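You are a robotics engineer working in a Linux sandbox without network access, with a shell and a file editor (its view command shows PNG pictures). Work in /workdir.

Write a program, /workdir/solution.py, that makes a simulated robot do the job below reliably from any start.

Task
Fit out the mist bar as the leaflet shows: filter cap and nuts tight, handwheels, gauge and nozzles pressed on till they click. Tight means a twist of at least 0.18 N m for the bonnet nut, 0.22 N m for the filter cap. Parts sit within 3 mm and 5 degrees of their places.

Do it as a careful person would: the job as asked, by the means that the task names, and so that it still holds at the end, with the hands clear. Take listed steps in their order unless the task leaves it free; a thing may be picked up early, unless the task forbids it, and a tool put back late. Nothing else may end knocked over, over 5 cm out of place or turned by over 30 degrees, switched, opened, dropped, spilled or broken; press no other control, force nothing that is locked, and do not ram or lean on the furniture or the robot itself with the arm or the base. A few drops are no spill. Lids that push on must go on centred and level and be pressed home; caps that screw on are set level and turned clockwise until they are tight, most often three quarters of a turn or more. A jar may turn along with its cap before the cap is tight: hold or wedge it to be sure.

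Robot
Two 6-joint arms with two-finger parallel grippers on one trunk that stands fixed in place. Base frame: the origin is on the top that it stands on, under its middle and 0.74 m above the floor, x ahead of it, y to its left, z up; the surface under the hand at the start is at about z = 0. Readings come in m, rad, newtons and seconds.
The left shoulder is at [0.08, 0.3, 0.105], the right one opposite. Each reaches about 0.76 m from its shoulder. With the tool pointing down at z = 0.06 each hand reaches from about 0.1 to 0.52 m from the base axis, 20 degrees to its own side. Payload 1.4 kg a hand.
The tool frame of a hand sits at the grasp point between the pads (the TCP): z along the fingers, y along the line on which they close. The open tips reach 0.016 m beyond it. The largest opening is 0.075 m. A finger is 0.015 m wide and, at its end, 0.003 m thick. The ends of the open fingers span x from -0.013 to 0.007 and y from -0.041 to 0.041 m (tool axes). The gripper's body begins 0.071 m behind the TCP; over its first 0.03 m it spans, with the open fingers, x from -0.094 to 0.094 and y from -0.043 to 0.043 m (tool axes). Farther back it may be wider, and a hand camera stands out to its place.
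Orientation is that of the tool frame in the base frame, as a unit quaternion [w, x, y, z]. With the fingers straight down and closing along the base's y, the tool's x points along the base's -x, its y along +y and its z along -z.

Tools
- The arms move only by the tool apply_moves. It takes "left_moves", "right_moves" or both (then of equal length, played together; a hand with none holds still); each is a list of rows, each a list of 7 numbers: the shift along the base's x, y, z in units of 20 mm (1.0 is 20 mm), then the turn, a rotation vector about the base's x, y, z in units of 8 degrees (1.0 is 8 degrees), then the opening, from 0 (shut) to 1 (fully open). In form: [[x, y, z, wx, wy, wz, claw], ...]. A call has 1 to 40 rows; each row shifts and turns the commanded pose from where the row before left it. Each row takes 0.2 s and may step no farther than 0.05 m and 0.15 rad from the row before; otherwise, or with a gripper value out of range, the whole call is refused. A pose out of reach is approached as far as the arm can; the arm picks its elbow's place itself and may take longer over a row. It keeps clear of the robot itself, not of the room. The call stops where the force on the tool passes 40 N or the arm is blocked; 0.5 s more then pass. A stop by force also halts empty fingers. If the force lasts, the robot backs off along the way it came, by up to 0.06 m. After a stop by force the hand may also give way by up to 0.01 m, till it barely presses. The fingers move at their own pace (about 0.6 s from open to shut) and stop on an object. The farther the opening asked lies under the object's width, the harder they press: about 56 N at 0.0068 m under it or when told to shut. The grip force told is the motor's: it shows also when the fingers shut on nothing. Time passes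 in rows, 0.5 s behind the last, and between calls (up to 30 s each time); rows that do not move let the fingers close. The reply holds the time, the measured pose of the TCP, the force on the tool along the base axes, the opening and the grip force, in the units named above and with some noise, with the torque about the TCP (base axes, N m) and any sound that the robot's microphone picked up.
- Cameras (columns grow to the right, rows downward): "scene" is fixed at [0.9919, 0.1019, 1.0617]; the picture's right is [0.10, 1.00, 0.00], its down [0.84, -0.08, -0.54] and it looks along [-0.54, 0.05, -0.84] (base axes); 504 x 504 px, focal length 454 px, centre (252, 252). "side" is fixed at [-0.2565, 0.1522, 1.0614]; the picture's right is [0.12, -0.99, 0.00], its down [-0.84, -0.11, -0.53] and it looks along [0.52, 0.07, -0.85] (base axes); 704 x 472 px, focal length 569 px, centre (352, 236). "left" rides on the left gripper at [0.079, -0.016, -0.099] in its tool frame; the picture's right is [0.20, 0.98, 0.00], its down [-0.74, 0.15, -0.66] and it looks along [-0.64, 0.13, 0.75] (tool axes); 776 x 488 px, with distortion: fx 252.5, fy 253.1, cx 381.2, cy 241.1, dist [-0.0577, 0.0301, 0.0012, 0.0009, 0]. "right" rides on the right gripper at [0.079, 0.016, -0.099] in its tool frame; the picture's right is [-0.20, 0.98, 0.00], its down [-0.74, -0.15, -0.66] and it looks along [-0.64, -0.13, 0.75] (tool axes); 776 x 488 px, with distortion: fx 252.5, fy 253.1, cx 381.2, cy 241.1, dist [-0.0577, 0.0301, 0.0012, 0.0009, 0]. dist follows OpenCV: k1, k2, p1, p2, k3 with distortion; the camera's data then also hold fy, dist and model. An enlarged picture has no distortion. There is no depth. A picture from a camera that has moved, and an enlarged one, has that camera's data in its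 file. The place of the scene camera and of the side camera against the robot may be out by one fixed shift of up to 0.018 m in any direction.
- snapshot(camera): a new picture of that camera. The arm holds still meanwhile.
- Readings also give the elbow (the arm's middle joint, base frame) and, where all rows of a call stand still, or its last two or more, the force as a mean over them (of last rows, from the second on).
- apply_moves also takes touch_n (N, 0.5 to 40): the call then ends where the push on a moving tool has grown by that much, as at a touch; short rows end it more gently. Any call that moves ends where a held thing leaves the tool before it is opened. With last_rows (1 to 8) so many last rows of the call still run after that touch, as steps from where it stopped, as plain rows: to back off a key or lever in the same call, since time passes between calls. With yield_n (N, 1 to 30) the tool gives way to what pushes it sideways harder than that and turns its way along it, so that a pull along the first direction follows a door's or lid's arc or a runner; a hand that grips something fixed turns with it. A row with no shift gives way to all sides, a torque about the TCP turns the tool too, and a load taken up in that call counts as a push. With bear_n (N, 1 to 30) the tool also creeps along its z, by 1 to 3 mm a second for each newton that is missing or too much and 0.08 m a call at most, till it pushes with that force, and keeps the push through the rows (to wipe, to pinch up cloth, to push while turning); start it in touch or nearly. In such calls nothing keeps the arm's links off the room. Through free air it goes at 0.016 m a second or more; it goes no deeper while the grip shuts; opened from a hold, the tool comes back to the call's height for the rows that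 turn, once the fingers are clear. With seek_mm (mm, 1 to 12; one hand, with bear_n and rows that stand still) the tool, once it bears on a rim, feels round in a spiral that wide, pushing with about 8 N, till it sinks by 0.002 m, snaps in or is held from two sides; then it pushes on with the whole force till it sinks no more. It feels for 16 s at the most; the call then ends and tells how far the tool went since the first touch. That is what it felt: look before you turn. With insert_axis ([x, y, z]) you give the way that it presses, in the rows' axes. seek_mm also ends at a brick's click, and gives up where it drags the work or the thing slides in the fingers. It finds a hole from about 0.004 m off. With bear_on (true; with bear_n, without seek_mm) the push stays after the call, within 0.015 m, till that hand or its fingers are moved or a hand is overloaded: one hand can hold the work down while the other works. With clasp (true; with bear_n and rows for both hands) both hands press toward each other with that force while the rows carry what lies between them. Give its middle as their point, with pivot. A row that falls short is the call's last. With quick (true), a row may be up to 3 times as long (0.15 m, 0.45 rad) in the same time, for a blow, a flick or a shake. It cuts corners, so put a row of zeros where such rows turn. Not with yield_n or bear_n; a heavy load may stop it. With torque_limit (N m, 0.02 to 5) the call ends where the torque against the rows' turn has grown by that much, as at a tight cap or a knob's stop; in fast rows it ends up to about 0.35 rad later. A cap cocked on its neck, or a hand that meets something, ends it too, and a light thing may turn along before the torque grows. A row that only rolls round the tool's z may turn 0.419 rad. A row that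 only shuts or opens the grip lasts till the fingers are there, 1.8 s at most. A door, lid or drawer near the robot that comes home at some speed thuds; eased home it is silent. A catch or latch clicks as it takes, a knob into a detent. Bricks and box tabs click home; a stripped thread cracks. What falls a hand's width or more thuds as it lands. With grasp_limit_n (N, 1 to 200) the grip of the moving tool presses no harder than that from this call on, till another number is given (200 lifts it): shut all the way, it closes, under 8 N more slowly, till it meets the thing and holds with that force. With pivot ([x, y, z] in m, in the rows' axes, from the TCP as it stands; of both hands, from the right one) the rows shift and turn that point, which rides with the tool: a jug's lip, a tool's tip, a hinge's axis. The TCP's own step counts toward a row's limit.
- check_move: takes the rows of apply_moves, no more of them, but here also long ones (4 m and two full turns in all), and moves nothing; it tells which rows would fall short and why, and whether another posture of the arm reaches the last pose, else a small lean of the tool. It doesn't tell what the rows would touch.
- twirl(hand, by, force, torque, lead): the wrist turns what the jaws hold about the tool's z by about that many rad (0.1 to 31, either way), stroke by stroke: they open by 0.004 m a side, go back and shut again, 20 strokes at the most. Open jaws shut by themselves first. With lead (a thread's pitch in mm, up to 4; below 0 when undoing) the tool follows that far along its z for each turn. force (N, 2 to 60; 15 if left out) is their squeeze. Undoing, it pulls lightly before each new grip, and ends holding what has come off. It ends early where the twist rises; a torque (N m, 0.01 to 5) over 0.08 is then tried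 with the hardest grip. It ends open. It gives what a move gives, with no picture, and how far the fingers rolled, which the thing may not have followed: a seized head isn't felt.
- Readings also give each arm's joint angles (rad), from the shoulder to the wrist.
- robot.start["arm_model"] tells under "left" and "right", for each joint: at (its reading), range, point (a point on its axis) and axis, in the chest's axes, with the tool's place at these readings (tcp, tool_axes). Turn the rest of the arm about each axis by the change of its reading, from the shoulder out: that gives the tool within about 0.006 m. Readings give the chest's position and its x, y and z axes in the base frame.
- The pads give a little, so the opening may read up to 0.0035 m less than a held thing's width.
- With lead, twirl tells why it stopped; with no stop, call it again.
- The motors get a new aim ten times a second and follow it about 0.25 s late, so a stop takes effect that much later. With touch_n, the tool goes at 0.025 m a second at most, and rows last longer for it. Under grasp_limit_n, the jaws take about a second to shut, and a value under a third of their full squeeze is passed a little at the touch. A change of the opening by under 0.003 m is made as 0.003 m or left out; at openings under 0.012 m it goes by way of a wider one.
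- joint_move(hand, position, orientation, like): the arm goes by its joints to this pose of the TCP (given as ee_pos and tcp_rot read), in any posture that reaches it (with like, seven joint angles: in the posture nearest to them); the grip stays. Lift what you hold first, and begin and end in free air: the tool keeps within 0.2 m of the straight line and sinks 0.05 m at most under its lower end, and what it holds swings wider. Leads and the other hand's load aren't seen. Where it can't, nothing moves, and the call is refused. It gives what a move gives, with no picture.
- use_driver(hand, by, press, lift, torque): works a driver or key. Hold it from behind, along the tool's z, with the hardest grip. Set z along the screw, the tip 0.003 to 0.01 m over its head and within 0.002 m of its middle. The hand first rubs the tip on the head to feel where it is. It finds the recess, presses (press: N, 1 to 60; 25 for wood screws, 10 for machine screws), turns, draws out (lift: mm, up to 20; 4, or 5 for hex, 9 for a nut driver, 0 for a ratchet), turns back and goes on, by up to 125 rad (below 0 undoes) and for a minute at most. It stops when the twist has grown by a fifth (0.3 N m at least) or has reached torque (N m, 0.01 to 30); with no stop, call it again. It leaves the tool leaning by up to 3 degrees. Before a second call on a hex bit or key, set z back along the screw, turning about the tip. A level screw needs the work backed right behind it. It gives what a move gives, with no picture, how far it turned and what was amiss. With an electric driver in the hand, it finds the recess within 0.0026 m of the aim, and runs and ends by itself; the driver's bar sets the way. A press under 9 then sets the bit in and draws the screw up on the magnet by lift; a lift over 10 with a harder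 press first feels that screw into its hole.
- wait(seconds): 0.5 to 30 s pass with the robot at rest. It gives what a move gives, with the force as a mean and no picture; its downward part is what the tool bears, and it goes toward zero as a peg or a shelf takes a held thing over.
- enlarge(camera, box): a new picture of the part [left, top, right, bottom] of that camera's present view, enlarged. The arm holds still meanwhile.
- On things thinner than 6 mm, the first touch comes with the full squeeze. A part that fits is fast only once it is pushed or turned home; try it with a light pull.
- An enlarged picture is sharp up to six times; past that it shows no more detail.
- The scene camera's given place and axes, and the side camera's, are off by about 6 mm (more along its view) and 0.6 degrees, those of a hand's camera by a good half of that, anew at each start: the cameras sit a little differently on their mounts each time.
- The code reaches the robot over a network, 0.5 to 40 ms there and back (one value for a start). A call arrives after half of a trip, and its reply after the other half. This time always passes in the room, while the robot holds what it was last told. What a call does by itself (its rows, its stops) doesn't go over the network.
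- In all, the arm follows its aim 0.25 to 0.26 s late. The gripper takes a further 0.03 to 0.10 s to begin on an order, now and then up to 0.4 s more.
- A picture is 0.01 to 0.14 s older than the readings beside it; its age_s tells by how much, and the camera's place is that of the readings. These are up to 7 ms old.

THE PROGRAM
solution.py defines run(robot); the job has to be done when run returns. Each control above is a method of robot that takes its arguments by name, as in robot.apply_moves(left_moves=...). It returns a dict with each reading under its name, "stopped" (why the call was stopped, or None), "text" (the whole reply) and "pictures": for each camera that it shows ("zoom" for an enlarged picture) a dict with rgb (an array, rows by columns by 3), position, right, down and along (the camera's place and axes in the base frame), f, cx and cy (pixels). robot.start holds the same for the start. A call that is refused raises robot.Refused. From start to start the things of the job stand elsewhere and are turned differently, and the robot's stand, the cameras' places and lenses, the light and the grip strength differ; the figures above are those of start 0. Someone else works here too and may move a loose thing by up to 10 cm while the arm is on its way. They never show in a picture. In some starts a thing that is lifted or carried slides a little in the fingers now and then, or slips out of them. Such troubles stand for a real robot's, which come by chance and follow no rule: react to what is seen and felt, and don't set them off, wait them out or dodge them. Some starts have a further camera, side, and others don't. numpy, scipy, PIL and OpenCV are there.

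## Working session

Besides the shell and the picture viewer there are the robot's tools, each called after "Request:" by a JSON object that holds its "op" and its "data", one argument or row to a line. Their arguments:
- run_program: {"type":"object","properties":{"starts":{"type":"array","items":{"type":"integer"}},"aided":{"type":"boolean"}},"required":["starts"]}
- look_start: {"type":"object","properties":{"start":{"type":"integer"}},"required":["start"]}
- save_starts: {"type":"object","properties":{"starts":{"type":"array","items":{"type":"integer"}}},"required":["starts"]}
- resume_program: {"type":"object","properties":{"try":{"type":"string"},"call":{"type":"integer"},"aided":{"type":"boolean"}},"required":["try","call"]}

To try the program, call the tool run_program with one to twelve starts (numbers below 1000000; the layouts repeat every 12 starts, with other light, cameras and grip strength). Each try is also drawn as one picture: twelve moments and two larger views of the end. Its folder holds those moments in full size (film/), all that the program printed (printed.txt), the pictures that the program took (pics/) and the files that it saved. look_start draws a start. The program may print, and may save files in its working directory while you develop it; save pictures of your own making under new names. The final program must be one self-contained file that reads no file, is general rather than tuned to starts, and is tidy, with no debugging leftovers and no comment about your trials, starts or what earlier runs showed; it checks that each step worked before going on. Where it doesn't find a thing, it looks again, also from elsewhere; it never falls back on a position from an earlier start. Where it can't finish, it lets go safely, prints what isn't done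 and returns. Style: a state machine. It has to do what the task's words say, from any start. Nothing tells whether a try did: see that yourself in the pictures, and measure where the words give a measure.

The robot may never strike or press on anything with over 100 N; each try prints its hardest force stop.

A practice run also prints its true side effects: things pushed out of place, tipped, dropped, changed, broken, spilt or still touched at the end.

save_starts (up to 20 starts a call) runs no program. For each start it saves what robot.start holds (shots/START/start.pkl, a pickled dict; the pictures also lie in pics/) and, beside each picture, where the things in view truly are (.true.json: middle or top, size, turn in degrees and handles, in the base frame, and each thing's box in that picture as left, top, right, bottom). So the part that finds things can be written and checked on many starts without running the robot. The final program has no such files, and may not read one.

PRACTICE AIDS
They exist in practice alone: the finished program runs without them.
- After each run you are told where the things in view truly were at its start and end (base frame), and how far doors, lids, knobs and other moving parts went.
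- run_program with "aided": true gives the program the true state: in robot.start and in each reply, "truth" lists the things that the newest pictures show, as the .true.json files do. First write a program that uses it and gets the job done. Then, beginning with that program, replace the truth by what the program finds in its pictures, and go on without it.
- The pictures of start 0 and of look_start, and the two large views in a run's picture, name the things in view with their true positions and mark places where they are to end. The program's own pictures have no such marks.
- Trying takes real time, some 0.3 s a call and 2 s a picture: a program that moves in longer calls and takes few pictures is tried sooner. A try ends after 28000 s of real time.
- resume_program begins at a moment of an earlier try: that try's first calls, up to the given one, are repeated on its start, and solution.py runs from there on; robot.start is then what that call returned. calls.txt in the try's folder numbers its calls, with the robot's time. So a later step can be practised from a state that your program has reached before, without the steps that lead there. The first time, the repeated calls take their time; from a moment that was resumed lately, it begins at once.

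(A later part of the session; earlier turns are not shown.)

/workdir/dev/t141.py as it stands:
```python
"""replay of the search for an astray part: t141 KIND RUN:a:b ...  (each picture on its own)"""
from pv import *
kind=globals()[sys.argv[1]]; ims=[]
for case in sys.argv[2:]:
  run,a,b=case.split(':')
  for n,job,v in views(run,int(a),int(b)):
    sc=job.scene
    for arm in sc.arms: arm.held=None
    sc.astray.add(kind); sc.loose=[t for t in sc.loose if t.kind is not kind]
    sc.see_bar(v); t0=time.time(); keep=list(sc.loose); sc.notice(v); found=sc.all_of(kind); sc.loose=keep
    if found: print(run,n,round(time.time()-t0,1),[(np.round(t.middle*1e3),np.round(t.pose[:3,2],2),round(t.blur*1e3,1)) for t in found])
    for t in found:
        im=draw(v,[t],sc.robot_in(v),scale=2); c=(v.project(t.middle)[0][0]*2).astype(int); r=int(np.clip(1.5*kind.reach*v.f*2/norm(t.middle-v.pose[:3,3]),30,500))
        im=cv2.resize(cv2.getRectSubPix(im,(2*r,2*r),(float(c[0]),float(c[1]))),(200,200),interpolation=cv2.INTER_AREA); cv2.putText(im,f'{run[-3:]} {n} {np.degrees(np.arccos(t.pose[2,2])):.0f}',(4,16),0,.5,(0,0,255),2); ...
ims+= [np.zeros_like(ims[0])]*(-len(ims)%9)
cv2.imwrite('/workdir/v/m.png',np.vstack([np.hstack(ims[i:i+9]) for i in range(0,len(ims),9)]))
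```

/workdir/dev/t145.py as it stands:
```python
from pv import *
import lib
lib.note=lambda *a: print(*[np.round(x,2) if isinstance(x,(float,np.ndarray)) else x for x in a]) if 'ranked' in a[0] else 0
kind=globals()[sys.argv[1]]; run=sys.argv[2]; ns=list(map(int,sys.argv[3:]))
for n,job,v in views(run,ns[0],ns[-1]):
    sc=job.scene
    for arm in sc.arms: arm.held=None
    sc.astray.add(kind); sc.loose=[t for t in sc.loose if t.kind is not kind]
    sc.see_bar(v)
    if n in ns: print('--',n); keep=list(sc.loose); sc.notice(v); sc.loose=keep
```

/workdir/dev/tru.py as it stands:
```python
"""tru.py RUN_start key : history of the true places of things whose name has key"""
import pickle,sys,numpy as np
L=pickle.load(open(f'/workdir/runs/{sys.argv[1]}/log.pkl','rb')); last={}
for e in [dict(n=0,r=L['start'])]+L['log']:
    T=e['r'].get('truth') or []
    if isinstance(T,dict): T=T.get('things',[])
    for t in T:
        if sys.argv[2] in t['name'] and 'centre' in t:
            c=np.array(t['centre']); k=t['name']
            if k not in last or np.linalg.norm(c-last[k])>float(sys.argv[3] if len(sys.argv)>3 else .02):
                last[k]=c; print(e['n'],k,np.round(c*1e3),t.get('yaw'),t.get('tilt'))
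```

View /workdir/v/m.png

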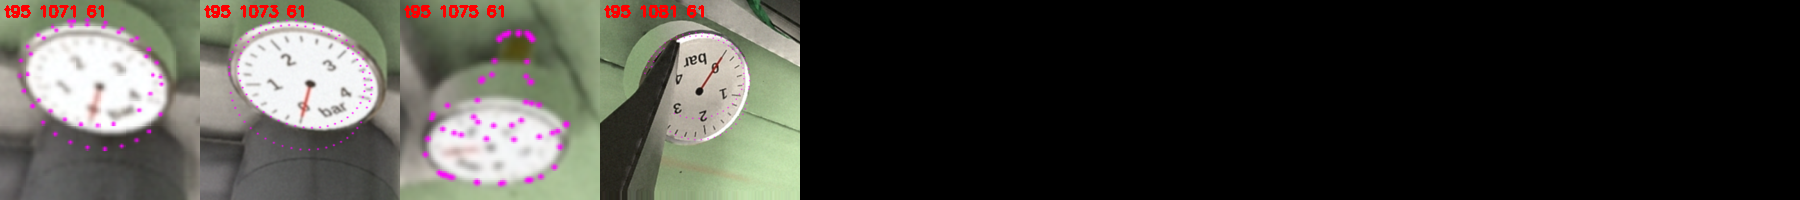

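```bash
cd /workdir/dev; grep -a -n -E "MOVE|MISSED|LOST|BAULK|SET ASIDE|LEAVE|LOOSEN|NOT THERE|GIVE UP|INSPECT" ../runs/063_start107/log.txt | sed -n '28,70p' | cut -c1-200; python t141.py WHEEL 063_start107:1040:1185
```

```text
1063:913 t1908 MOVE handwheel [-73.4 -66.4 7.5] right tilt 0 h [0. 0. 9.1] skew 0 cost 1.05 seat [140. 0. 88.8]
1096:948 t1974 INSPECT handwheel felt True seen True [0.1 -0.1 -0.5] [-0.6 0.7] TRUE [ 1. 10.] z[ 89. 104.] yaw 123.0 tilt 0
1100:948 t1974 MOVE handwheel [173.6 -301.7 7.5] right tilt 0 h [0. 0. 9.1] skew 0 cost 1.07 seat [70. 0. 88.8]
1138:988 t2033 INSPECT handwheel felt True seen True [0.5 0.3 0. ] [-0. 1.] TRUE [1. 9.] z[ 89. 104.] yaw -14.0 tilt 0
1142:988 t2033 MOVE handwheel [141.3 203. 7.5] left tilt 30 h [0. 0. 12.7] skew 0 cost 2.69 seat [0. 0. 88.8]
1206:1059 t2144 INSPECT handwheel felt False seen False [0. 0. 0.] [0. 0.] 
1209:1061 t2149 LOST 0
1214:1072 t2180 MOVE handwheel [312.7 -68.8 18.8] left tilt -128 h [0. 0. 2.] skew 0 cost 19.5 table [265.7 173.7 19. ]
1227:1076 t2190 NOT THERE
1232:1083 t2201 MOVE handwheel [312.7 -68.7 18.8] left tilt -128 h [0. 0. 2.] skew 0 cost 21.9 table [231.8 173.8 19. ]
1245:1088 t2210 NOT THERE
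1253:1097 t2230 MOVE handwheel [312.7 -68.7 18.8] left tilt -128 h [0. 0. 2.] skew 0 cost 21.1 table [245.7 191.8 19. ]
1266:1102 t2240 NOT THERE
1289:1137 t2403 MOVE handwheel [313.9 -70.6 19. ] right tilt -90 h [0. 0. 9.1] skew 0 cost 15.3 table [280.3 -476.3 19. ]
1303:1142 t2422 MOVE handwheel [313.2 -69.1 19. ] right tilt -90 h [0. 0. 9.1] skew 0 cost 14.9 table [324.4 -465. 19. ]
1341:1170 t2464 MOVE handwheel [311.6 -475.9 19. ] right tilt 52.5 h [0. 0. 5.6] skew 0 cost 9.18 seat [0. 0. 88.8]
1365:1177 t2480 MOVE handwheel [316. -469.5 19. ] right tilt 0 h [0. 0. 2.] skew 0 cost 0.0472 seat [0. 0. 88.8]
1402:1201 t2516 BAULK
1412:1205 t2525 BAULK
1422:1210 t2540 BAULK
1501:1277 t2622 BAULK
1511:1281 t2630 BAULK
1515:1282 t2632 SET ASIDE
1517:1282 t2632 LEAVE
1519:1286 t2638 LOOSEN
1530:1287 t2638 MOVE handwheel [305.6 -172.2 109.3] left tilt 30 h [0. 0. 5.6] skew 0 cost 1.16 seat [0. 0. 88.8]
1564:1304 t2665 BAULK
1662:1392 t2776 BAULK
1672:1396 t2782 BAULK
1691:1412 t2800 BAULK
1701:1417 t2806 BAULK
1705:1417 t2806 SET ASIDE
1707:1417 t2806 LEAVE
1709:1421 t2814 LOOSEN
1720:1422 t2814 MOVE handwheel [307.5 -175.2 105.6] right tilt 22.5 h [0. 0. 5.6] skew 0 cost 1.61 seat [0. 0. 88.8]
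1752:1445 t2847 BAULK
1762:1449 t2854 BAULK
1772:1452 t2860 BAULK
1785:1458 t2869 BAULK
1867:1525 t2948 BAULK
1871:1526 t2950 SET ASIDE
1873:1526 t2950 LEAVE
1875:1530 t2957 LOOSEN
063_start107 1068 2.0 [(array([316., -69.,  16.]), array([ 0., -0., -1.]), np.float64(3.1))]
063_start107 1069 1.3 [(array([324., -72.,  12.]), array([-0., -0., -1.]), np.float64(2.3))]
063_start107 1071 1.5 [(array([314., -69.,  19.]), array([ 0., -0.,  1.]), np.float64(2.5))]
063_start107 1072 1.3 [(array([320., -72.,  12.]), array([-0.,  0.,  1.]), np.float64(1.8))]
063_start107 1077 1.1 [(array([315., -83.,   9.]), array([ 0.02, -0.1 , -0.99]), np.float64(2.5))]
063_start107 1079 0.9 [(array([314., -68.,  19.]), array([-0., -0.,  1.]), np.float64(2.7))]
063_start107 1080 1.1 [(array([316., -67.,  16.]), array([-0., -0.,  1.]), np.float64(2.0))]
063_start107 1083 1.3 [(array([313., -67.,  19.]), array([0., 0., 1.]), np.float64(2.7))]
063_start107 1088 0.7 [(array([313., -71.,  19.]), array([-0., -0.,  1.]), np.float64(2.1))]
063_start107 1089 0.7 [(array([316., -82.,   9.]), array([ 0.04, -0.09, -1.  ]), np.float64(2.5))]
063_start107 1102 2.0 [(array([315., -81.,   9.]), array([ 0.03, -0.08, -1.  ]), np.float64(2.1))]
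063_start107 1105 1.4 [(array([314., -68.,  19.]), array([-0., -0.,  1.]), np.float64(2.2))]
063_start107 1109 1.3 [(array([314., -67.,  16.]), array([-0., -0., -1.]), np.float64(2.7))]
063_start107 1113 1.3 [(array([317., -70.,  12.]), array([-0.,  0.,  1.]), np.float64(2.6))]
063_start107 1127 1.4 [(array([314., -71.,  16.]), array([-0.,  0.,  1.]), np.float64(2.9))]
063_start107 1128 1.7 [(array([315., -72.,  16.]), array([0., 0., 1.]), np.float64(2.2))]
063_start107 1129 1.3 [(array([315., -72.,  16.]), array([0., 0., 1.]), np.float64(2.0))]
063_start107 1134 1.3 [(array([313., -76.,  12.]), array([0., 0., 1.]), np.float64(3.1))]
063_start107 1135 1.3 [(array([314., -81.,   8.]), array([0.  , 0.01, 1.  ]), np.float64(2.2))]
063_start107 1137 1.2 [(array([313., -81.,   8.]), array([-0.,  0.,  1.]), np.float64(2.2))]
063_start107 1142 1.2 [(array([314., -66.,  16.]), array([ 0., -0.,  1.]), np.float64(1.1))]
063_start107 1146 1.3 [(array([314., -68.,  18.]), array([ 0., -0.,  1.]), np.float64(1.1))]
063_start107 1170 0.3 [(array([ 317., -469.,    7.]), array([0., 0., 1.]), np.float64(1.3))]
063_start107 1175 0.2 [(array([ 316., -469.,    8.]), array([ 0., -0.,  1.]), np.float64(1.3))]
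063_start107 1177 0.2 [(array([ 316., -469.,    8.]), array([ 0., -0.,  1.]), np.float64(1.3))]
063_start107 1181 0.2 [(array([ 317., -471.,    8.]), array([ 0., -0.,  1.]), np.float64(1.4))]
```

View /workdir/v/m.png

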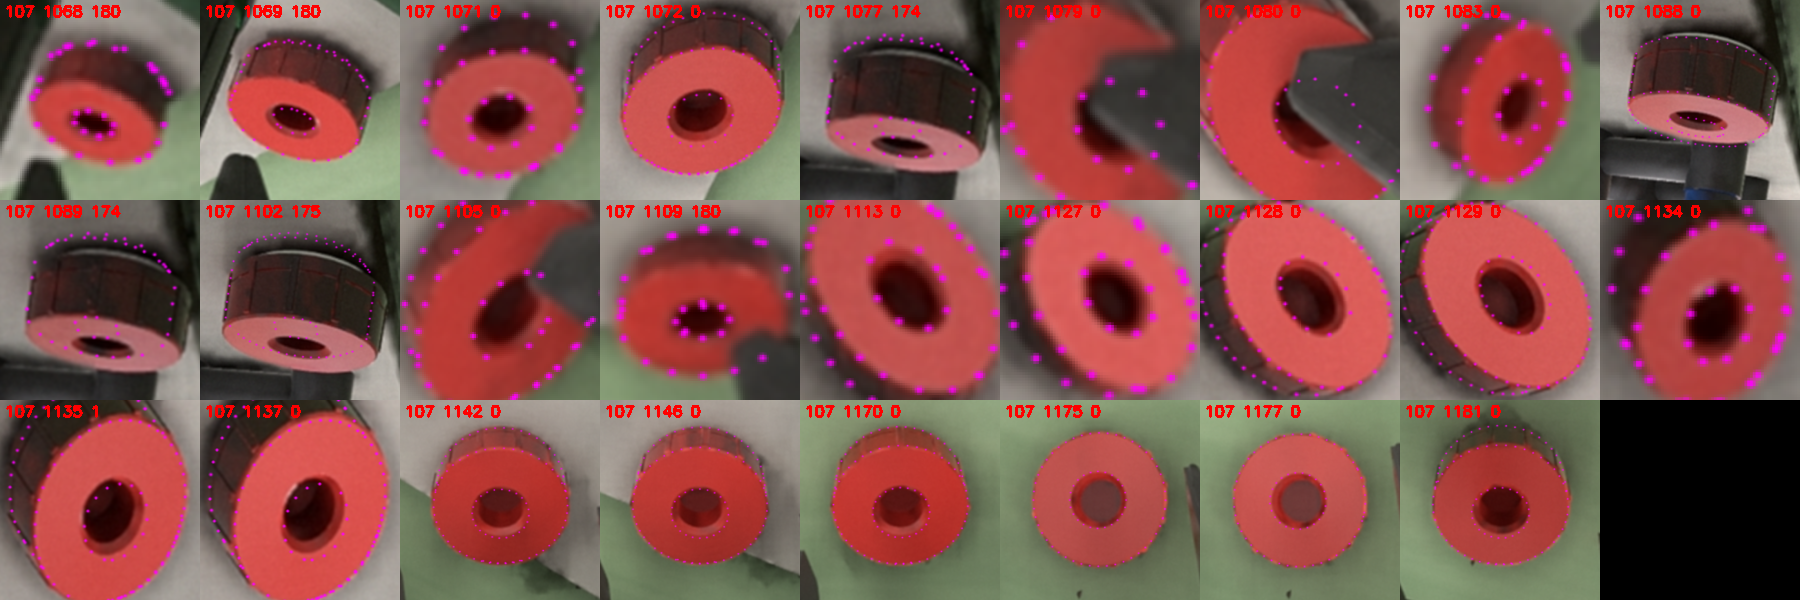

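```bash
cd /workdir/dev; python t145.py WHEEL 063_start107 1068 1071 1077 1083 1088 1102 1137 1142 1146 1170 1175 1177 1181; python tru.py 063_start107 handwheel | tail -30
```

```text
-- 1068
   ranked handwheel [329.23 -75.05   7.5 ] [   0.02    0.02 -100.  ] 0.54 589.7 1.51
   ranked handwheel [322.88 -72.18  11.64] [   0.01    0.   -100.  ] 0.69 613.4 1.69
   ranked handwheel [332.09 -74.72   7.5 ] [ -0.21   0.03 100.  ] 0.8 547.68 1.69
   ranked handwheel [312.09 -67.91  18.8 ] [  -0.04   -0.   -100.  ] 0.74 561.38 1.66
   ranked handwheel [316.3  -69.6   15.76] [   0.03   -0.02 -100.  ] 0.72 579.72 1.66
   ranked handwheel [314.65 -69.62  18.8 ] [ 71.71 -69.7    0.01] 0.61 518.04 1.46
   ranked handwheel [315.17 -69.14  18.8 ] [  0.06  -0.04 100.  ] 0.78 541.59 1.67
   ranked handwheel [324.6  -72.76  12.58] [ -0.09   0.03 100.  ] 0.79 552.85 1.69
   ranked handwheel [311.66 -68.2   19.56] [ 86.16 -31.94  39.45] 0.8 463.01 1.46
   ranked handwheel [314.23 -69.48  19.  ] [ 71.28 -70.14   0.01] 0.58 492.73 1.38
   ranked handwheel [310.72 -67.66  18.94] [-84.    29.89 -45.27] 0.63 446.18 1.25
   ranked handwheel [318.82 -70.46  16.39] [ -0.01  -0.01 100.  ] 0.77 537.51 1.65
   ranked handwheel [311.3  -67.41  18.8 ] [-83.2   28.41 -47.64] 0.55 444.24 1.18
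   ranked handwheel [301.4  -63.91  30.3 ] [ 48.78 -87.3   -0.02] 0.52 317.67 1.04
   ranked handwheel [315.69 -69.42  15.99] [   0.08   -0.05 -100.  ] 0.77 152.28 1.77
   ranked handwheel [314.75 -68.77  19.14] [  0.12  -0.03 100.  ] 0.8 121.98 1.6
-- 1071
   ranked handwheel [314.83 -70.05  13.85] [ 41.39 -18.99 -89.03] 0.48 685.35 1.25
   ranked handwheel [312.64 -68.26  18.8 ] [  -0.06    0.01 -100.  ] 0.53 700.75 1.43
   ranked handwheel [314.58 -69.46  15.9 ] [  -0.01   -0.01 -100.  ] 0.55 683.99 1.42
   ranked handwheel [312.86 -68.14  18.48] [  -0.04   -0.02 -100.  ] 0.57 706.8 1.47
   ranked handwheel [323.31 -73.71   7.5 ] [ -0.18   0.12 100.  ] 0.64 657.92 1.47
   ranked handwheel [314.35 -69.65  18.8 ] [  0.16  -0.1  100.  ] 0.78 646.17 1.6
   ranked handwheel [314.54 -70.35  19.  ] [ 77.13 -63.65  -0.  ] 0.53 641.29 1.35
   ranked handwheel [314.42 -70.4   18.99] [ 76.6  -64.28  -0.02] 0.51 654.08 1.34
   ranked handwheel [305.89 -65.97  30.3 ] [ 63.16 -77.53  -0.04] 0.44 592.54 1.19
   ranked handwheel [319.44 -72.12  12.3 ] [ -0.04   0.05 100.  ] 0.76 645.44 1.59
   ranked handwheel [316.5  -70.72  16.09] [  0.11  -0.04 100.  ] 0.71 619.31 1.5
   ranked handwheel [314.63 -69.82  18.5 ] [  0.15  -0.09 100.  ] 0.75 583.09 1.49
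-- 1077
-- 1083
   ranked handwheel [315.31 -62.47  11.9 ] [   0.    0. -100.] 0.44 802.12 1.44
   ranked handwheel [312.69 -68.77  18.8 ] [  -0.08   -0.12 -100.  ] 0.6 784.41 1.58
   ranked handwheel [312.64 -69.08  19.  ] [29.87 95.44  0.03] 0.54 746.6 1.47
   ranked handwheel [317.43 -57.74   7.5 ] [  -0.01   -0.   -100.  ] 0.44 738.85 1.36
   ranked handwheel [312.44 -70.19  19.93] [28.25 95.93  0.01] 0.49 723.76 1.39
   ranked handwheel [313.81 -66.42  16.  ] [  -0.05   -0.08 -100.  ] 0.64 798.86 1.63
   ranked handwheel [313.54 -66.92  18.8 ] [  0.01   0.05 100.  ] 0.78 735.78 1.69
   ranked handwheel [312.85 -68.42  18.39] [  -0.08   -0.11 -100.  ] 0.6 799.67 1.6
   ranked handwheel [318.13 -55.3    7.5 ] [ -0.07  -0.19 100.  ] 0.63 669.31 1.46
   ranked handwheel [313.48 -68.74  19.52] [37.52 91.87 12.34] 0.52 713.79 1.31
   ranked handwheel [316.17 -60.68  12.5 ] [ -0.04  -0.21 100.  ] 0.7 753.9 1.64
   ranked handwheel [314.95 -63.73  15.51] [ -0.04  -0.11 100.  ] 0.68 753.07 1.62
   ranked handwheel [313.66 -66.69  18.55] [  0.02   0.04 100.  ] 0.8 733.12 1.71
   ranked handwheel [313.   -68.37  18.24] [  -0.07   -0.12 -100.  ] 0.62 85.79 1.62
   ranked handwheel [314.96 -63.78  15.58] [ -0.02  -0.09 100.  ] 0.74 8.18 0.84
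-- 1088
   ranked handwheel [311.79 -70.57  18.65] [ -0.01  -0.22 100.  ] 0.47 32.81 0.56
-- 1102
   ranked handwheel [314.48 -80.05   9.  ] [  2.41  -7.72 -99.67] 0.44 129.74 0.69
-- 1137
   ranked handwheel [313.52 -76.73  12.43] [  0.14   0.29 100.  ] 0.59 454.38 1.24
   ranked handwheel [313.17 -81.42   7.5 ] [ -0.19   0.48 100.  ] 0.49 543.79 1.27
   ranked handwheel [313.59 -70.75  18.8 ] [  0.38  -0.3  100.  ] 0.52 399.97 1.1
   ranked handwheel [313.61 -73.35  16.07] [  0.16  -0.12 100.  ] 0.64 438.45 1.27
-- 1142
   ranked handwheel [313.39 -67.99  18.8 ] [  0.05  -0.24 100.  ] 0.54 726.54 1.42
   ranked handwheel [313.7  -66.49  16.24] [  0.03  -0.4  100.  ] 0.54 733.71 1.42
   ranked handwheel [313.43 -67.74  18.38] [  0.05  -0.28 100.  ] 0.53 730.43 1.41
-- 1146
   ranked handwheel [313.07 -69.3   18.8 ] [  -0.13   -0.1  -100.  ] 0.45 793.07 1.4
   ranked handwheel [313.72 -67.68  15.74] [  -0.04    0.11 -100.  ] 0.46 811.44 1.44
   ranked handwheel [313.08 -69.13  18.48] [  -0.17   -0.05 -100.  ] 0.45 791.49 1.4
   ranked handwheel [313.6  -68.01  18.8 ] [  0.01  -0.18 100.  ] 0.6 719.38 1.46
   ranked handwheel [317.45 -62.08  10.19] [16.66 -1.31 98.59] 0.42 740.51 1.21
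   ranked handwheel [313.7  -67.76  18.35] [  0.09  -0.16 100.  ] 0.6 723.2 1.47
-- 1170
   ranked handwheel [ 316.72 -469.1     7.5 ] [  0.41   0.14 100.  ] 0.62 737.9 1.52
-- 1175
   ranked handwheel [ 315.46 -469.44    7.5 ] [  0.08  -0.03 100.  ] 0.49 718.01 1.38
-- 1177
   ranked handwheel [ 315.43 -469.21    7.5 ] [  0.1   -0.01 100.  ] 0.5 718.29 1.38
-- 1181
   ranked handwheel [ 316.48 -470.73    7.5 ] [  0.06  -0.04 100.  ] 0.46 637.07 1.3
2000 red handwheel [ 361. -219.   96.] -14.0 0
2000 red handwheel [ 460. -318.   96.] -180.0 0
2000 red handwheel [ 410. -269.   96.] 123.0 0
2001 red handwheel [ 361. -219.   96.] -14.0 0
2001 red handwheel [ 460. -318.   96.] -180.0 0
2001 red handwheel [ 410. -269.   96.] 123.0 0
2002 red handwheel [ 361. -219.   96.] -14.0 0
2002 red handwheel [ 460. -318.   96.] -180.0 0
2002 red handwheel [ 410. -269.   96.] 123.0 0
2003 red handwheel [ 361. -219.   96.] -14.0 0
2003 red handwheel [ 460. -318.   96.] -180.0 0
2003 red handwheel [ 410. -269.   96.] 123.0 0
2004 red handwheel [ 361. -219.   96.] -14.0 0
2004 red handwheel [ 460. -318.   96.] -180.0 0
2004 red handwheel [ 410. -269.   96.] 123.0 0
2005 red handwheel [ 361. -219.   96.] -14.0 0
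2005 red handwheel [ 460. -318.   96.] -180.0 0
2005 red handwheel [ 410. -269.   96.] 123.0 0
2006 red handwheel [ 361. -219.   96.] -14.0 0
2006 red handwheel [ 460. -318.   96.] -180.0 0
2006 red handwheel [ 410. -269.   96.] 123.0 0
2007 red handwheel [ 361. -219.   96.] -14.0 0
2007 red handwheel [ 460. -318.   96.] -180.0 0
2007 red handwheel [ 410. -269.   96.] 123.0 0
2008 red handwheel [ 361. -219.   96.] -14.0 0
2008 red handwheel [ 460. -318.   96.] -180.0 0
2008 red handwheel [ 410. -269.   96.] 123.0 0
2009 red handwheel [ 361. -219.   96.] -14.0 0
2009 red handwheel [ 460. -318.   96.] -180.0 0
2009 red handwheel [ 410. -269.   96.] 123.0 0
```

```bash
cd /workdir; cat src/b_solids.py; sed -n 1,272p src/d_view.py
```

```text
# ---------------------------------------------------------------- solids

HUES = ("table", "dark", "grey", "white", "red", "orange", "yellow", "wood", "green", "blue")
COLOURS = {  # each paint's usual colour (0 if it has none), and the hues that it may show
    "table": ((145, 180, 150), "table"), "plate": ((170, 175, 185), "white grey dark"), "grey": ((100, 108, 120), "grey dark"),
    "bore": ((48, 50, 60), "dark grey"), "black": ((48, 52, 53), "dark"), "black top": ((78, 78, 86), "dark grey"),
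    "rubber": ((25, 25, 28), "dark grey"), "finger": ((62, 64, 68), " ".join(HUES)), "white": ((220, 224, 230), "white grey"),
    "paper": ((225, 225, 220), "white grey dark red blue orange"), "steel": ((185, 185, 182), "white grey dark"),
    "mesh": ((125, 132, 138), "grey white dark"), "chrome": ((0, 0, 0), "table grey dark white wood"),
    "chrome back": ((105, 108, 92), "grey dark white yellow wood"),
    "wood": ((205, 165, 120), "wood"), "wood side": ((125, 100, 65), "wood dark yellow"),
    "hose": ((45, 85, 60), "dark table green"), "green": ((60, 170, 110), "green"), "green side": ((25, 95, 55), "green dark"),
    "red": ((220, 65, 65), "red"), "red side": ((140, 45, 35), "red orange"),
    "blue": ((50, 105, 220), "blue"), "blue bore": ((25, 60, 140), "blue dark"),
    "orange": ((228, 120, 50), "orange wood"), "orange bore": ((150, 60, 15), "orange dark"),
    "brass": ((175, 135, 20), "yellow"), "brass bore": ((85, 70, 15), "yellow dark"), "yellow": ((205, 180, 45), "yellow"),
    "unknown": ((0, 0, 0), " ".join(HUES)),
}
PAINT = {name: i for i, name in enumerate(COLOURS)}
PALETTE = np.array([colour for colour, _ in COLOURS.values()], float)
LIKENESS = np.array([[1 if hue in hues.split() else -1 if hue == "table" else -0.6 for hue in HUES] for _, hues in COLOURS.values()])


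class Lathe:
    """A turned shape. Its outline (radius and height in mm, paint of the face that begins there)
    runs outward along the bottom, up the side and inward along the top."""

    def __init__(self, outline, pose=None):
        self.pose = np.eye(4) if pose is None else pose
        self.rz = np.array([p[:2] for p in outline], float) * MM
        paints = itertools.accumulate((p[2:] for p in outline[:-1]), lambda last, new: new or last)
        self.paint = np.array([PAINT[p[0]] for p in paints])
        low, high = self.rz[:, 1].min(), self.rz[:, 1].max()
        self.middle = np.array([0, 0, (low + high) / 2])
        self.reach = float(np.hypot(self.rz[:, 0], self.rz[:, 1] - self.middle[2]).max())
        self.drums = []
        for (r0, z0), (r1, z1) in zip(self.rz, self.rz[1:]):
            if z1 > z0 and z1 > (self.drums[-1][2] if self.drums else low):
                if self.drums and abs(max(r0, r1) - self.drums[-1][0]) < 1.6 * MM:
                    self.drums[-1] = (max(r0, r1, self.drums[-1][0]), self.drums[-1][1], z1)
                else:
                    self.drums.append((max(r0, r1), z0, z1))

    def moved(self, pose):
        twin = copy.copy(self)
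        twin.pose = pose
        return twin

    def hit(self, eye, rays):
        """How far each ray from the eye runs to the surface, and the paint there."""
        (r0, z0), (dr, dz) = self.rz[:-1].T, np.diff(self.rz, axis=0).T
        flat = np.abs(dz) < 1e-9
        slope = dr / np.where(flat, 1, dz)
        rise = np.where(np.abs(rays[:, 2:]) < 1e-9, 1e-9, rays[:, 2:])
        spread, lean, out = (rays[:, :2] ** 2).sum(1)[:, None], (rays[:, :2] @ eye[:2])[:, None], eye[:2] @ eye[:2]
        r_eye = r0 + slope * (eye[2] - z0)
        a, b = spread - (slope * rise) ** 2, lean - r_eye * slope * rise
        root = b * b - a * (out - r_eye ** 2)
        run = (-b - np.sign(dz) * np.sqrt(np.maximum(root, 0))) / np.where(np.abs(a) < 1e-12, 1e-12, a)
        run = np.where(flat, (z0 - eye[2]) / rise, run)
        radius = np.sqrt(np.maximum(out + 2 * lean * run + spread * run * run, 0))
        along = np.where(flat, (radius - r0) / np.where(flat, dr, 1), (eye[2] + run * rise - z0) / np.where(flat, 1, dz))
        run = np.where((flat | (root > 0)) & (along >= 0) & (along <= 1) & (run > 0), run, np.inf)
        return run.min(1), self.paint[run.argmin(1)]

    def contours(self, eye):
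        """Points and tangents along every rim and every side of the outline seen from the eye."""
        rims = self.rz[self.rz[:, 0] > 0]
        turn = (np.arange(48) + 0.5) * (2 * math.pi / 48)
        c, s = np.cos(turn), np.sin(turn)
        points = np.stack(np.broadcast_arrays(rims[:, :1] * c, rims[:, :1] * s, rims[:, 1:]), -1).reshape(-1, 3)
        tangents = np.stack(np.broadcast_arrays(-rims[:, :1] * s, rims[:, :1] * c, 0), -1).reshape(-1, 3) * (2 * math.pi / 48)
        start, span = self.rz[:-1], np.diff(self.rz, axis=0)
        start, span = start[span[:, 1] > 1.2 * MM], span[span[:, 1] > 1.2 * MM]
        cosine = (start[:, 0] + span[:, 0] / span[:, 1] * (eye[2] - start[:, 1])) / max(norm(eye[:2]), 1e-9)
        turn = math.atan2(eye[1], eye[0]) + np.arccos(np.clip(cosine, -1, 1))[:, None] * [1, -1]
        way = np.stack([np.cos(turn), np.sin(turn), np.ones_like(turn)], -1)
        start, span = way * start[:, None, [0, 0, 1]], way * span[:, None, [0, 0, 1]]
        part = (np.arange(12) + 0.5)[:, None] / 12
        points = np.r_[points, (start[:, :, None] + span[:, :, None] * part).reshape(-1, 3)]
        return points, np.r_[tangents, np.repeat(span.reshape(-1, 3), 12, 0) / 12]

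    def skin(self, spacing):
        """Patches of the outer faces: place, normal times area, and paint."""
        for start, span, paint in zip(self.rz, np.diff(self.rz, axis=0), self.paint):
            bands = math.ceil(norm(span) / spacing) if span[1] >= 0 and norm(span) > 1.2 * MM else 0
            for band in range(bands):
                r, z = start + span * (band + 0.5) / bands
                count = max(6, round(2 * math.pi * r / spacing))
                for turn in (np.arange(count) + band / 2) * 2 * math.pi / count:
                    way = np.array([math.cos(turn), math.sin(turn), 1])
                    yield *way * [r, r, z], *way * [span[1], span[1], -span[0]] * (2 * math.pi * r / count / bands), paint


class Hull:
    """A convex block, given by its corners in mm."""

    def __init__(self, corners, paint, pose=None):
        self.pose = np.eye(4) if pose is None else pose
        self.corners = np.array(corners, float) * MM
        self.paint = PAINT[paint]
        hull = ConvexHull(self.corners)
        self.planes = np.unique(hull.equations.round(7), axis=0)
        self.edges = np.array([np.delete(hull.simplices[i], k) for i, others in enumerate(hull.neighbors)
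                               for k, j in enumerate(others) if i < j and hull.equations[i, :3] @ hull.equations[j, :3] < 0.99])
        self.middle = (self.corners.min(0) + self.corners.max(0)) / 2
        self.reach = float(np.linalg.norm(self.corners - self.middle, axis=1).max())

    def hit(self, eye, rays):
        facing = rays @ self.planes[:, :3].T
        facing = np.where(np.abs(facing) < 1e-12, 1e-12, facing)
        run = -(self.planes[:, :3] @ eye + self.planes[:, 3]) / facing
        enter, leave = np.where(facing < 0, run, 0).max(1), np.where(facing > 0, run, np.inf).min(1)
        return np.where((enter < leave) & (enter > 0), enter, np.inf), np.full(len(rays), self.paint)

    def contours(self, eye):
        start, span = self.corners[self.edges[:, 0]], np.diff(self.corners[self.edges], axis=1)[:, 0]
        part = (np.arange(96) + 0.5)[:, None] / 96
        return (start[:, None] + span[:, None] * part).reshape(-1, 3), np.repeat(span, 96, 0) / 96

    def skin(self, spacing):
        low, size = self.corners.min(0), np.ptp(self.corners, axis=0)
        counts = np.ceil(size / spacing).astype(int)
        for axis, side in itertools.product(range(3), (0, 1)):
            normal = np.eye(3)[axis] * (2 * side - 1) * np.prod(np.delete(size / counts, axis))
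            for share in itertools.product(*([side] if i == axis else (np.arange(n) + 0.5) / n for i, n in enumerate(counts))):
                yield *(low + size * share), *normal, self.paint


class Body:
    """Solids that move as one, and their pose in the base frame."""

    def __init__(self, solids, pose):
        self.solids, self.pose = solids, pose


class Skin:
    """The patches of some solids."""

    def __init__(self, solids, spacing):
        rows = []
        for solid in solids:
            patches = np.array(list(solid.skin(spacing)))
            rows.append(np.c_[carry(solid.pose, patches[:, :3]), patches[:, 3:6] @ solid.pose[:3, :3].T, patches[:, 6]])
        rows = np.concatenate(rows)
        self.points, self.faces, self.paint = rows[:, :3], rows[:, 3:6], rows[:, 6].astype(int)


def block(x, y, z, paint):
    return Hull(list(itertools.product(x, y, z)), paint)


def rod(radius, start, end, paint):
    start, end = np.array(start, float), np.array(end, float)
    length = norm(end - start)
    outline = [(0, 0, paint), (radius, 0), (radius, length), (0, length)]
    return Lathe(outline, frame(turn_onto(UP, end - start), start * MM))


def at_mm(x, y, z=0.0):
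    return frame(None, np.array([x, y, z]) * MM)


# ---------------------------------------------------------------- pictures

class View:
    """An undistorted picture, the pose of the camera that took it, and by what angle that may be off."""

    def __init__(self, picture, pose):
        self.picture = picture
        self.height, self.width = picture["rgb"].shape[:2]
        self.f, self.centre = picture["f"], np.array([picture["cx"], picture["cy"]]) - 0.5
        self.pose, self.waver, self.slip = pose, 0.002, np.eye(4)

    def rgb(self):
        return self.picture["rgb"].astype(np.float32)

    def project(self, points):
        local = carry(inverse(self.pose), np.atleast_2d(points))
        return local[:, :2] / np.maximum(local[:, 2:], 1e-3) * self.f + self.centre, local[:, 2]

    def rays(self, pixels):
        local = np.c_[(np.atleast_2d(pixels) - self.centre) / self.f, np.ones(len(np.atleast_2d(pixels)))]
        return local / np.linalg.norm(local, axis=1)[:, None] @ self.pose[:3, :3].T

    def on_level(self, pixels, height):
        rays = self.rays(pixels)
        return self.pose[:3, 3] + rays * ((height - self.pose[2, 3]) / np.minimum(rays[:, 2], -1e-3))[:, None]

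    def shows(self, pixels, rim=3):
        return ((pixels > rim) & (pixels < np.array([self.width, self.height]) - 1 - rim)).all(-1)

    def read(self, pixels, image=None):
        grid = pixels.reshape(len(pixels), -1, 2).astype(np.float32)
        found = cv2.remap(self.rgb if image is None else image, grid, None, cv2.INTER_LINEAR, borderMode=cv2.BORDER_REPLICATE)
        return found.reshape(*pixels.shape[:-1], -1)

    def cast(self, pixels, bodies):
        """Distance, paint and number of the body that each pixel should show (-1 for the table)."""
        rays, eye = self.rays(pixels), self.pose[:3, 3]
        run = np.where(rays[:, 2] < -0.02, -eye[2] / np.minimum(rays[:, 2], -0.02), 9.0)
        paint, owner = np.where(run < 9, PAINT["table"], PAINT["unknown"]), np.full(len(rays), -1)
        for number, body in enumerate(bodies):
            for solid in body.solids:
                pose = body.pose @ solid.pose
                toward = carry(pose, solid.middle) - eye
                near = np.flatnonzero(rays @ toward >= math.sqrt(max(toward @ toward - solid.reach ** 2, 0)) - (norm(toward) < solid.reach))
                if len(near):
                    far, painted = solid.hit((eye - pose[:3, 3]) @ pose[:3, :3], rays[near] @ pose[:3, :3])
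                    first = far < run[near] + 8 * MM * (owner[near] < 0)
                    near = near[first]
                    run[near], paint[near], owner[near] = far[first], painted[first], number
        return run, paint, owner


def hues_of(rgb):
    """The hue of each pixel, once the table's colour has been brought to its usual one."""
    r, g, b = np.moveaxis(rgb, -1, 0)
    table = (g > 1.05 * r) & (g > 1.05 * b) & (b > 0.6 * g) & (g > 70)
    tone = np.median(rgb[table][::7], 0) if table.mean() > 0.04 else np.array([143, 168, 134])
    h, s, v = np.moveaxis(cv2.cvtColor((rgb * ([152, 180, 143] / tone)).astype(np.float32), cv2.COLOR_RGB2HSV), -1, 0)
    rules = [("green", (h > 105) & (h < 175) & (s > 0.36) & (v > 40)), ("table", (h > 72) & (h < 160) & (s > 0.1) & (v > 60)),
             ("blue", (h > 200) & (h < 245) & (s > 0.42) & (v > 70)), ("red", ((h > 340) | (h < 11)) & (s > 0.35) & (v > 60)),
             ("orange", (h < 32) & (s > 0.55) & (v > 60)), ("yellow", (h < 72) & (s > 0.55) & (v > 50)),
             ("wood", (h < 50) & (s > 0.25) & (v > 70)), ("yellow", (h < 72) & (s > 0.3) & (v > 70)), ("dark", v < 115), ("grey", v < 185)]
    return np.select([rule for _, rule in rules], [HUES.index(hue) for hue, _ in rules], HUES.index("white"))


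class Backdrop:
    """The hues of a view beside what the bodies known so far should show there."""

    GRAIN = 3

    def __init__(self, view, bodies):
        self.view, self.hues = view, hues_of(view.rgb)
        columns, rows = (np.arange(-(-size // self.GRAIN)) * self.GRAIN + 1.0 for size in (view.width, view.height))
        self.pixels = np.stack(np.meshgrid(columns, rows), -1)
        self.far, self.paint, _ = (a.reshape(self.pixels.shape[:2]) for a in view.cast(self.pixels.reshape(-1, 2), bodies))

    def add(self, body, kind):
        (middle,), (depth,) = self.view.project(carry(body.pose, kind.middle))
        size = 2.5 * kind.reach * self.view.f / max(depth - kind.reach, 1e-3)
        near = np.nonzero((np.abs(self.pixels - middle) < size).all(-1))
        if len(near[0]):
            far, paint, owner = self.view.cast(self.pixels[near], [body])
            first = (owner == 0) & (far < self.far[near] + 5 * MM)
            near = tuple(index[first] for index in near)
            self.far[near], self.paint[near] = far[first], paint[first]

    def rate(self, skin, poses):
        """For each pose of a skin: how much better it would explain the picture (as an area), how well its hues agree
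        (up to 1), and which share of it is in sight."""
        eye = self.view.pose[:3, 3]
        local = np.einsum("nji,nj->ni", poses[:, :3, :3], eye - poses[:, :3, 3])
        far = np.linalg.norm(local[:, None] - skin.points, axis=-1)
        area = np.maximum(local @ skin.faces.T - (skin.points * skin.faces).sum(1), 0) / far * (far.mean() / far.mean(1, keepdims=True)) ** 2
        points = skin.points @ np.swapaxes(poses[:, :3, :3], 1, 2) + poses[:, None, :3, 3]
        pixels, depth = self.view.project(points.reshape(-1, 3))
        shown = (self.view.shows(pixels, 0) & (depth > 0.02)).reshape(area.shape)
        u, v = np.moveaxis(np.where(shown[..., None], pixels.reshape(*area.shape, 2) + 0.5, 0).astype(int), -1, 0)
        cell, hues = (v // self.GRAIN, u // self.GRAIN), self.hues[v, u]
        seen = area * (shown & (far < self.far[cell] + 8 * MM))
        agree = (seen * LIKENESS[skin.paint, hues]).sum(1)
        gain = (agree - (seen * LIKENESS[self.paint[cell], hues]).sum(1)) / 2
        return gain, agree / (seen.sum(1) + 1e-12), seen.sum(1) / (area.sum(1) + 1e-12)

    def area(self, skin, pose):
        toward = unit((self.view.pose[:3, 3] - carry(pose, skin.points[0])) @ pose[:3, :3])
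        return np.maximum(skin.faces @ toward, 0).sum()

    def slide(self, skin, pose, reach, turn=0.0, about=(0, 0, 0)):
        """Slides and turns a pose on its level to where it explains the picture best."""
        moves = np.array(list(itertools.product((0, -1, 1, -2, 2), (0, -1, 1, -2, 2), (0, -1, 1) if turn else (0,)))) / [2, 2, 1]
        for share in (1, 0.5, 0.25, 0.12):
            rots, pivot = turns(2, moves[:, 2] * turn * share), carry(pose, about)
            poses = frames(rots, pivot - rots @ pivot + moves * [1, 1, 0] * reach * share) @ pose
            pose = poses[np.argmax(self.rate(skin, poses)[0])]
        return pose

    def likely(self, skin, pose, doubt):
        """A few poses, within the doubt about one, that explain the picture well."""
        chance, area, firmness = np.random.default_rng(0), self.area(skin, pose), np.linalg.inv(doubt)

        def best(steps, count):
            gain = self.rate(skin, np.array([stepped(pose, step) for step in steps]))[0]
            return steps[np.argsort(0.01 * area * (steps @ firmness * steps).sum(1) - gain)[:count]]

        steps = best(chance.multivariate_normal(np.zeros(6), doubt, 300), 3)
        return [stepped(pose, best(chance.multivariate_normal(step, doubt / 12, 80), 1)[0]) for step in steps]

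    def spots(self, hue, least):
        """The pixel, the half width and the place of each unexplained spot of a hue that is at least that wide."""
        strange = (LIKENESS[self.paint, hue] < 0).astype(np.uint8)
        strange = cv2.erode(strange, np.ones((2, 2), np.uint8)).repeat(self.GRAIN, 0).repeat(self.GRAIN, 1)
        mask = ((self.hues == hue) & strange[:self.view.height, :self.view.width]).astype(np.uint8)
        inside = cv2.distanceTransform(cv2.morphologyEx(mask, cv2.MORPH_CLOSE, np.ones((3, 3), np.uint8)), cv2.DIST_L2, 3)
        count, labels, boxes, _ = cv2.connectedComponentsWithStats((inside > 1).astype(np.uint8))
        for label in range(1, count):
            left, top, width, height = boxes[label, :4]
            box = np.s_[top:top + height, left:left + width]
            v, u = np.add(np.unravel_index(np.argmax(inside[box] * (labels[box] == label)), (height, width)), (top, left))
            far = self.far[v // self.GRAIN, u // self.GRAIN]
            place = self.view.pose[:3, 3] + self.view.rays([u, v])[0] * far
            size = inside[v, u] * self.view.project(place)[1][0] / self.view.f
            if size > least and far < 0.75:
                yield np.array([u, v], float), size, place


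class Outline:
    """The edges that a body should show in a view: where they are and how the colour changes across them."""

    def __init__(self, view, body, others, spacing=5.0):
        points, tangents = contours_of(body, view.pose[:3, 3])
        pixels, depth = view.project(points)
        along = view.project(points + tangents * 0.1)[0] - pixels
        length = np.maximum(np.linalg.norm(along, axis=1), 1e-9)
        stride = np.clip(np.round(spacing / (10 * length)), 1, 6).astype(int)
        index = np.flatnonzero(view.shows(pixels) & (depth > 0.02) & (np.arange(len(points)) % stride == 0))
        across = along[index, ::-1] * [1, -1] / length[index, None]
        run, paint, owner = view.cast(np.r_[pixels[index] - 0.7 * across, pixels[index] + 0.7 * across], [body] + others)
        run, paint, owner = run.reshape(2, -1), paint.reshape(2, -1), owner.reshape(2, -1)
        far = np.linalg.norm(points[index] - view.pose[:3, 3], axis=1)
        slack = 1.5 * MM + 3 * far / view.f
        seen = (owner == 0).any(0) & ((run > far - slack - 4 * MM * (owner == 0)) | (owner < 0)).all(0)
        colours = PALETTE[paint]
        keep = seen & (np.linalg.norm(colours[1] - colours[0], axis=1) > 35)
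        self.index, self.across, self.colours = index[keep], across[keep], colours[:, keep]
        self.points, self.pixels = points[self.index], pixels[self.index]
        self.weight = np.minimum(10 * length[self.index] * stride[self.index] / spacing, 1.0)

    def response(self, before, after):
        """How well a step between two colours agrees with the one expected at each point (0 to 1).
        A paint without a usual colour is taken to have the one that is seen."""
        colours = self.colours[:, :, None]
        expected = np.where(colours[1] > 0, colours[1], after) - np.where(colours[0] > 0, colours[0], before)
        size = np.maximum(np.linalg.norm(expected, axis=-1), 35)
        step = after - before
        agree = np.maximum((step * expected).sum(-1) / size, 0)
        return agree ** 3 / np.maximum((step * step).sum(-1), 1) / size

    def best_shift(self, view, reach):
        """The shift in the picture, within a reach in pixels, at which the outline as a whole fits best."""
        step = max(1.0, reach / 12)
        image = cv2.GaussianBlur(view.rgb, (0, 0), 0.7 * step)
        span = np.arange(-12, 13) * step
        shifts = np.stack(np.meshgrid(span, span), -1).reshape(-1, 2)
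        shifts = shifts[np.linalg.norm(shifts, axis=1) <= reach]
        at, across = self.pixels[:, None] + shifts, self.across[:, None] * (1 + step)
        fit = np.minimum(self.response(view.read(at - across, image), view.read(at + across, image)), 0.6)
        return shifts[np.argmax(self.weight @ fit * (1 - 0.15 * (shifts ** 2).sum(1) / reach ** 2))]

    def search(self, view, reach):
        """How far across the outline the picture's edge lies at each point, and how clear it is."""
        span = np.arange(-math.ceil(reach) - 2, math.ceil(reach) + 3)
        at = self.pixels[:, None] + self.across[:, None] * span[:, None]
        side = self.across[:, None, ::-1] * [1, -1]
        line = (view.read(at) + view.read(at + side) + view.read(at - side)) / 3
        fit = self.response(line[:, :-2], line[:, 2:])
        inner = fit[:, 1:-1]
        peaks = np.where((inner >= fit[:, :-2]) & (inner > fit[:, 2:]), np.minimum(inner, 0.5), 0)
        best = np.argmax(peaks * np.exp(-0.5 * (span[2:-2] / reach) ** 2), axis=1)
        rows = np.arange(len(best))
        a, b, c = fit[rows, best], fit[rows, best + 1], fit[rows, best + 2]
        offset = span[2:-2][best] + np.clip(0.5 * (a - c) / np.minimum(a - 2 * b + c, -1e-6), -0.5, 0.5)
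        return offset, np.clip((peaks[rows, best] - 0.06) / 0.14, 0, 1)


def contours_of(body, eye):
    points, tangents = [], []
    for solid in body.solids:
        pose = body.pose @ solid.pose
        p, t = solid.contours((eye - pose[:3, 3]) @ pose[:3, :3])
        points.append(carry(pose, p))
        tangents.append(t @ pose[:3, :3].T)
    return np.concatenate(points), np.concatenate(tangents)


class Fit:
    """Moves a body till its outline lies on the picture's edges. `doubt` is the covariance of its
    pose beforehand (shift, then turn about its origin). Gives the pose, the share of the outline
    that was found (`match`) and what the picture alone tells about the pose (`knowledge`, an
    information matrix, and `evidence`, its product with the step from the pose beforehand)."""

    def __init__(self, view, body, others, doubt, reach, guess=None):
        self.pose, self.match, self.points, self.knowledge = body.pose, 0.0, 0, np.zeros((6, 6))
        self.evidence = np.zeros(6)
        moving, firmness = Body(body.solids, body.pose if guess is None else guess), np.linalg.inv(doubt)
        outline = Outline(view, moving, others)
        if len(outline.index) < 8:
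            return
        scale = view.f / np.median(view.project(outline.points)[1])
        pixels = max(reach * scale, 2.0)
        if pixels > 5:
            offset = outline.across @ outline.best_shift(view, pixels)
            self.solve(view, moving, body.pose, firmness, outline, offset, outline.weight, 2.0)
            pixels = max(pixels / 2.5, 4.0)
        for size in (pixels, pixels * 0.7, max(pixels * 0.4, 2.5), 2.5, 2.0):
            outline = Outline(view, moving, others)
            if len(outline.index) < 8:
                return
            offset, clear = outline.search(view, size)
            left = self.solve(view, moving, body.pose, firmness, outline, offset, clear * outline.weight, max(size / 3, 0.7))
        good = clear * (np.abs(left) < max(1.2, 0.5 * MM * scale))
        self.pose, self.points = moving.pose, float(outline.weight @ good)
        self.match = self.points / outline.weight.sum()
        self.outline, self.left, self.clear = outline, left, clear  #D

    def solve(self, view, moving, start, firmness, outline, offset, weight, spread):
        pixels, depth = view.project(outline.points)
        pull = np.c_[outline.across, -((pixels - view.centre) * outline.across).sum(1) / view.f]
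        pull = pull * (view.f / depth)[:, None] @ view.pose[:3, :3].T
        slope = np.c_[pull, np.cross(outline.points - moving.pose[:3, 3], pull)]
        done, step = step_between(start, moving.pose), np.zeros(6)
        trust = weight / max(1.0, math.sqrt(weight.sum() / 20)) / max(spread, 0.15 * MM * view.f / np.median(depth)) ** 2
        for _ in range(5):
            robust = trust / (1 + ((offset - slope @ step) / spread) ** 2) ** 1.5
            self.knowledge = slope.T @ (slope * robust[:, None])
            step = np.linalg.solve(self.knowledge + firmness, slope.T @ (robust * offset) - firmness @ done)
        self.evidence = (self.knowledge + firmness) @ (done + step)
        moving.pose = stepped(moving.pose, step)
        return offset - slope @ step


def doubt_of(shift, turn):
    return np.diag(np.r_[np.broadcast_to(shift, 3), np.broadcast_to(turn, 3)] ** 2)


def doubt_about(axes, body, shift, turn):
    """The doubt of a body's pose that may shift along the axes of some frame and turn about them."""
    rot = axes[:3, :3]
    spread = np.block([[rot, np.cross(rot.T, body[:3, 3] - axes[:3, 3]).T], [np.zeros((3, 3)), rot]])
    return spread @ doubt_of(shift, turn) @ spread.T
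```

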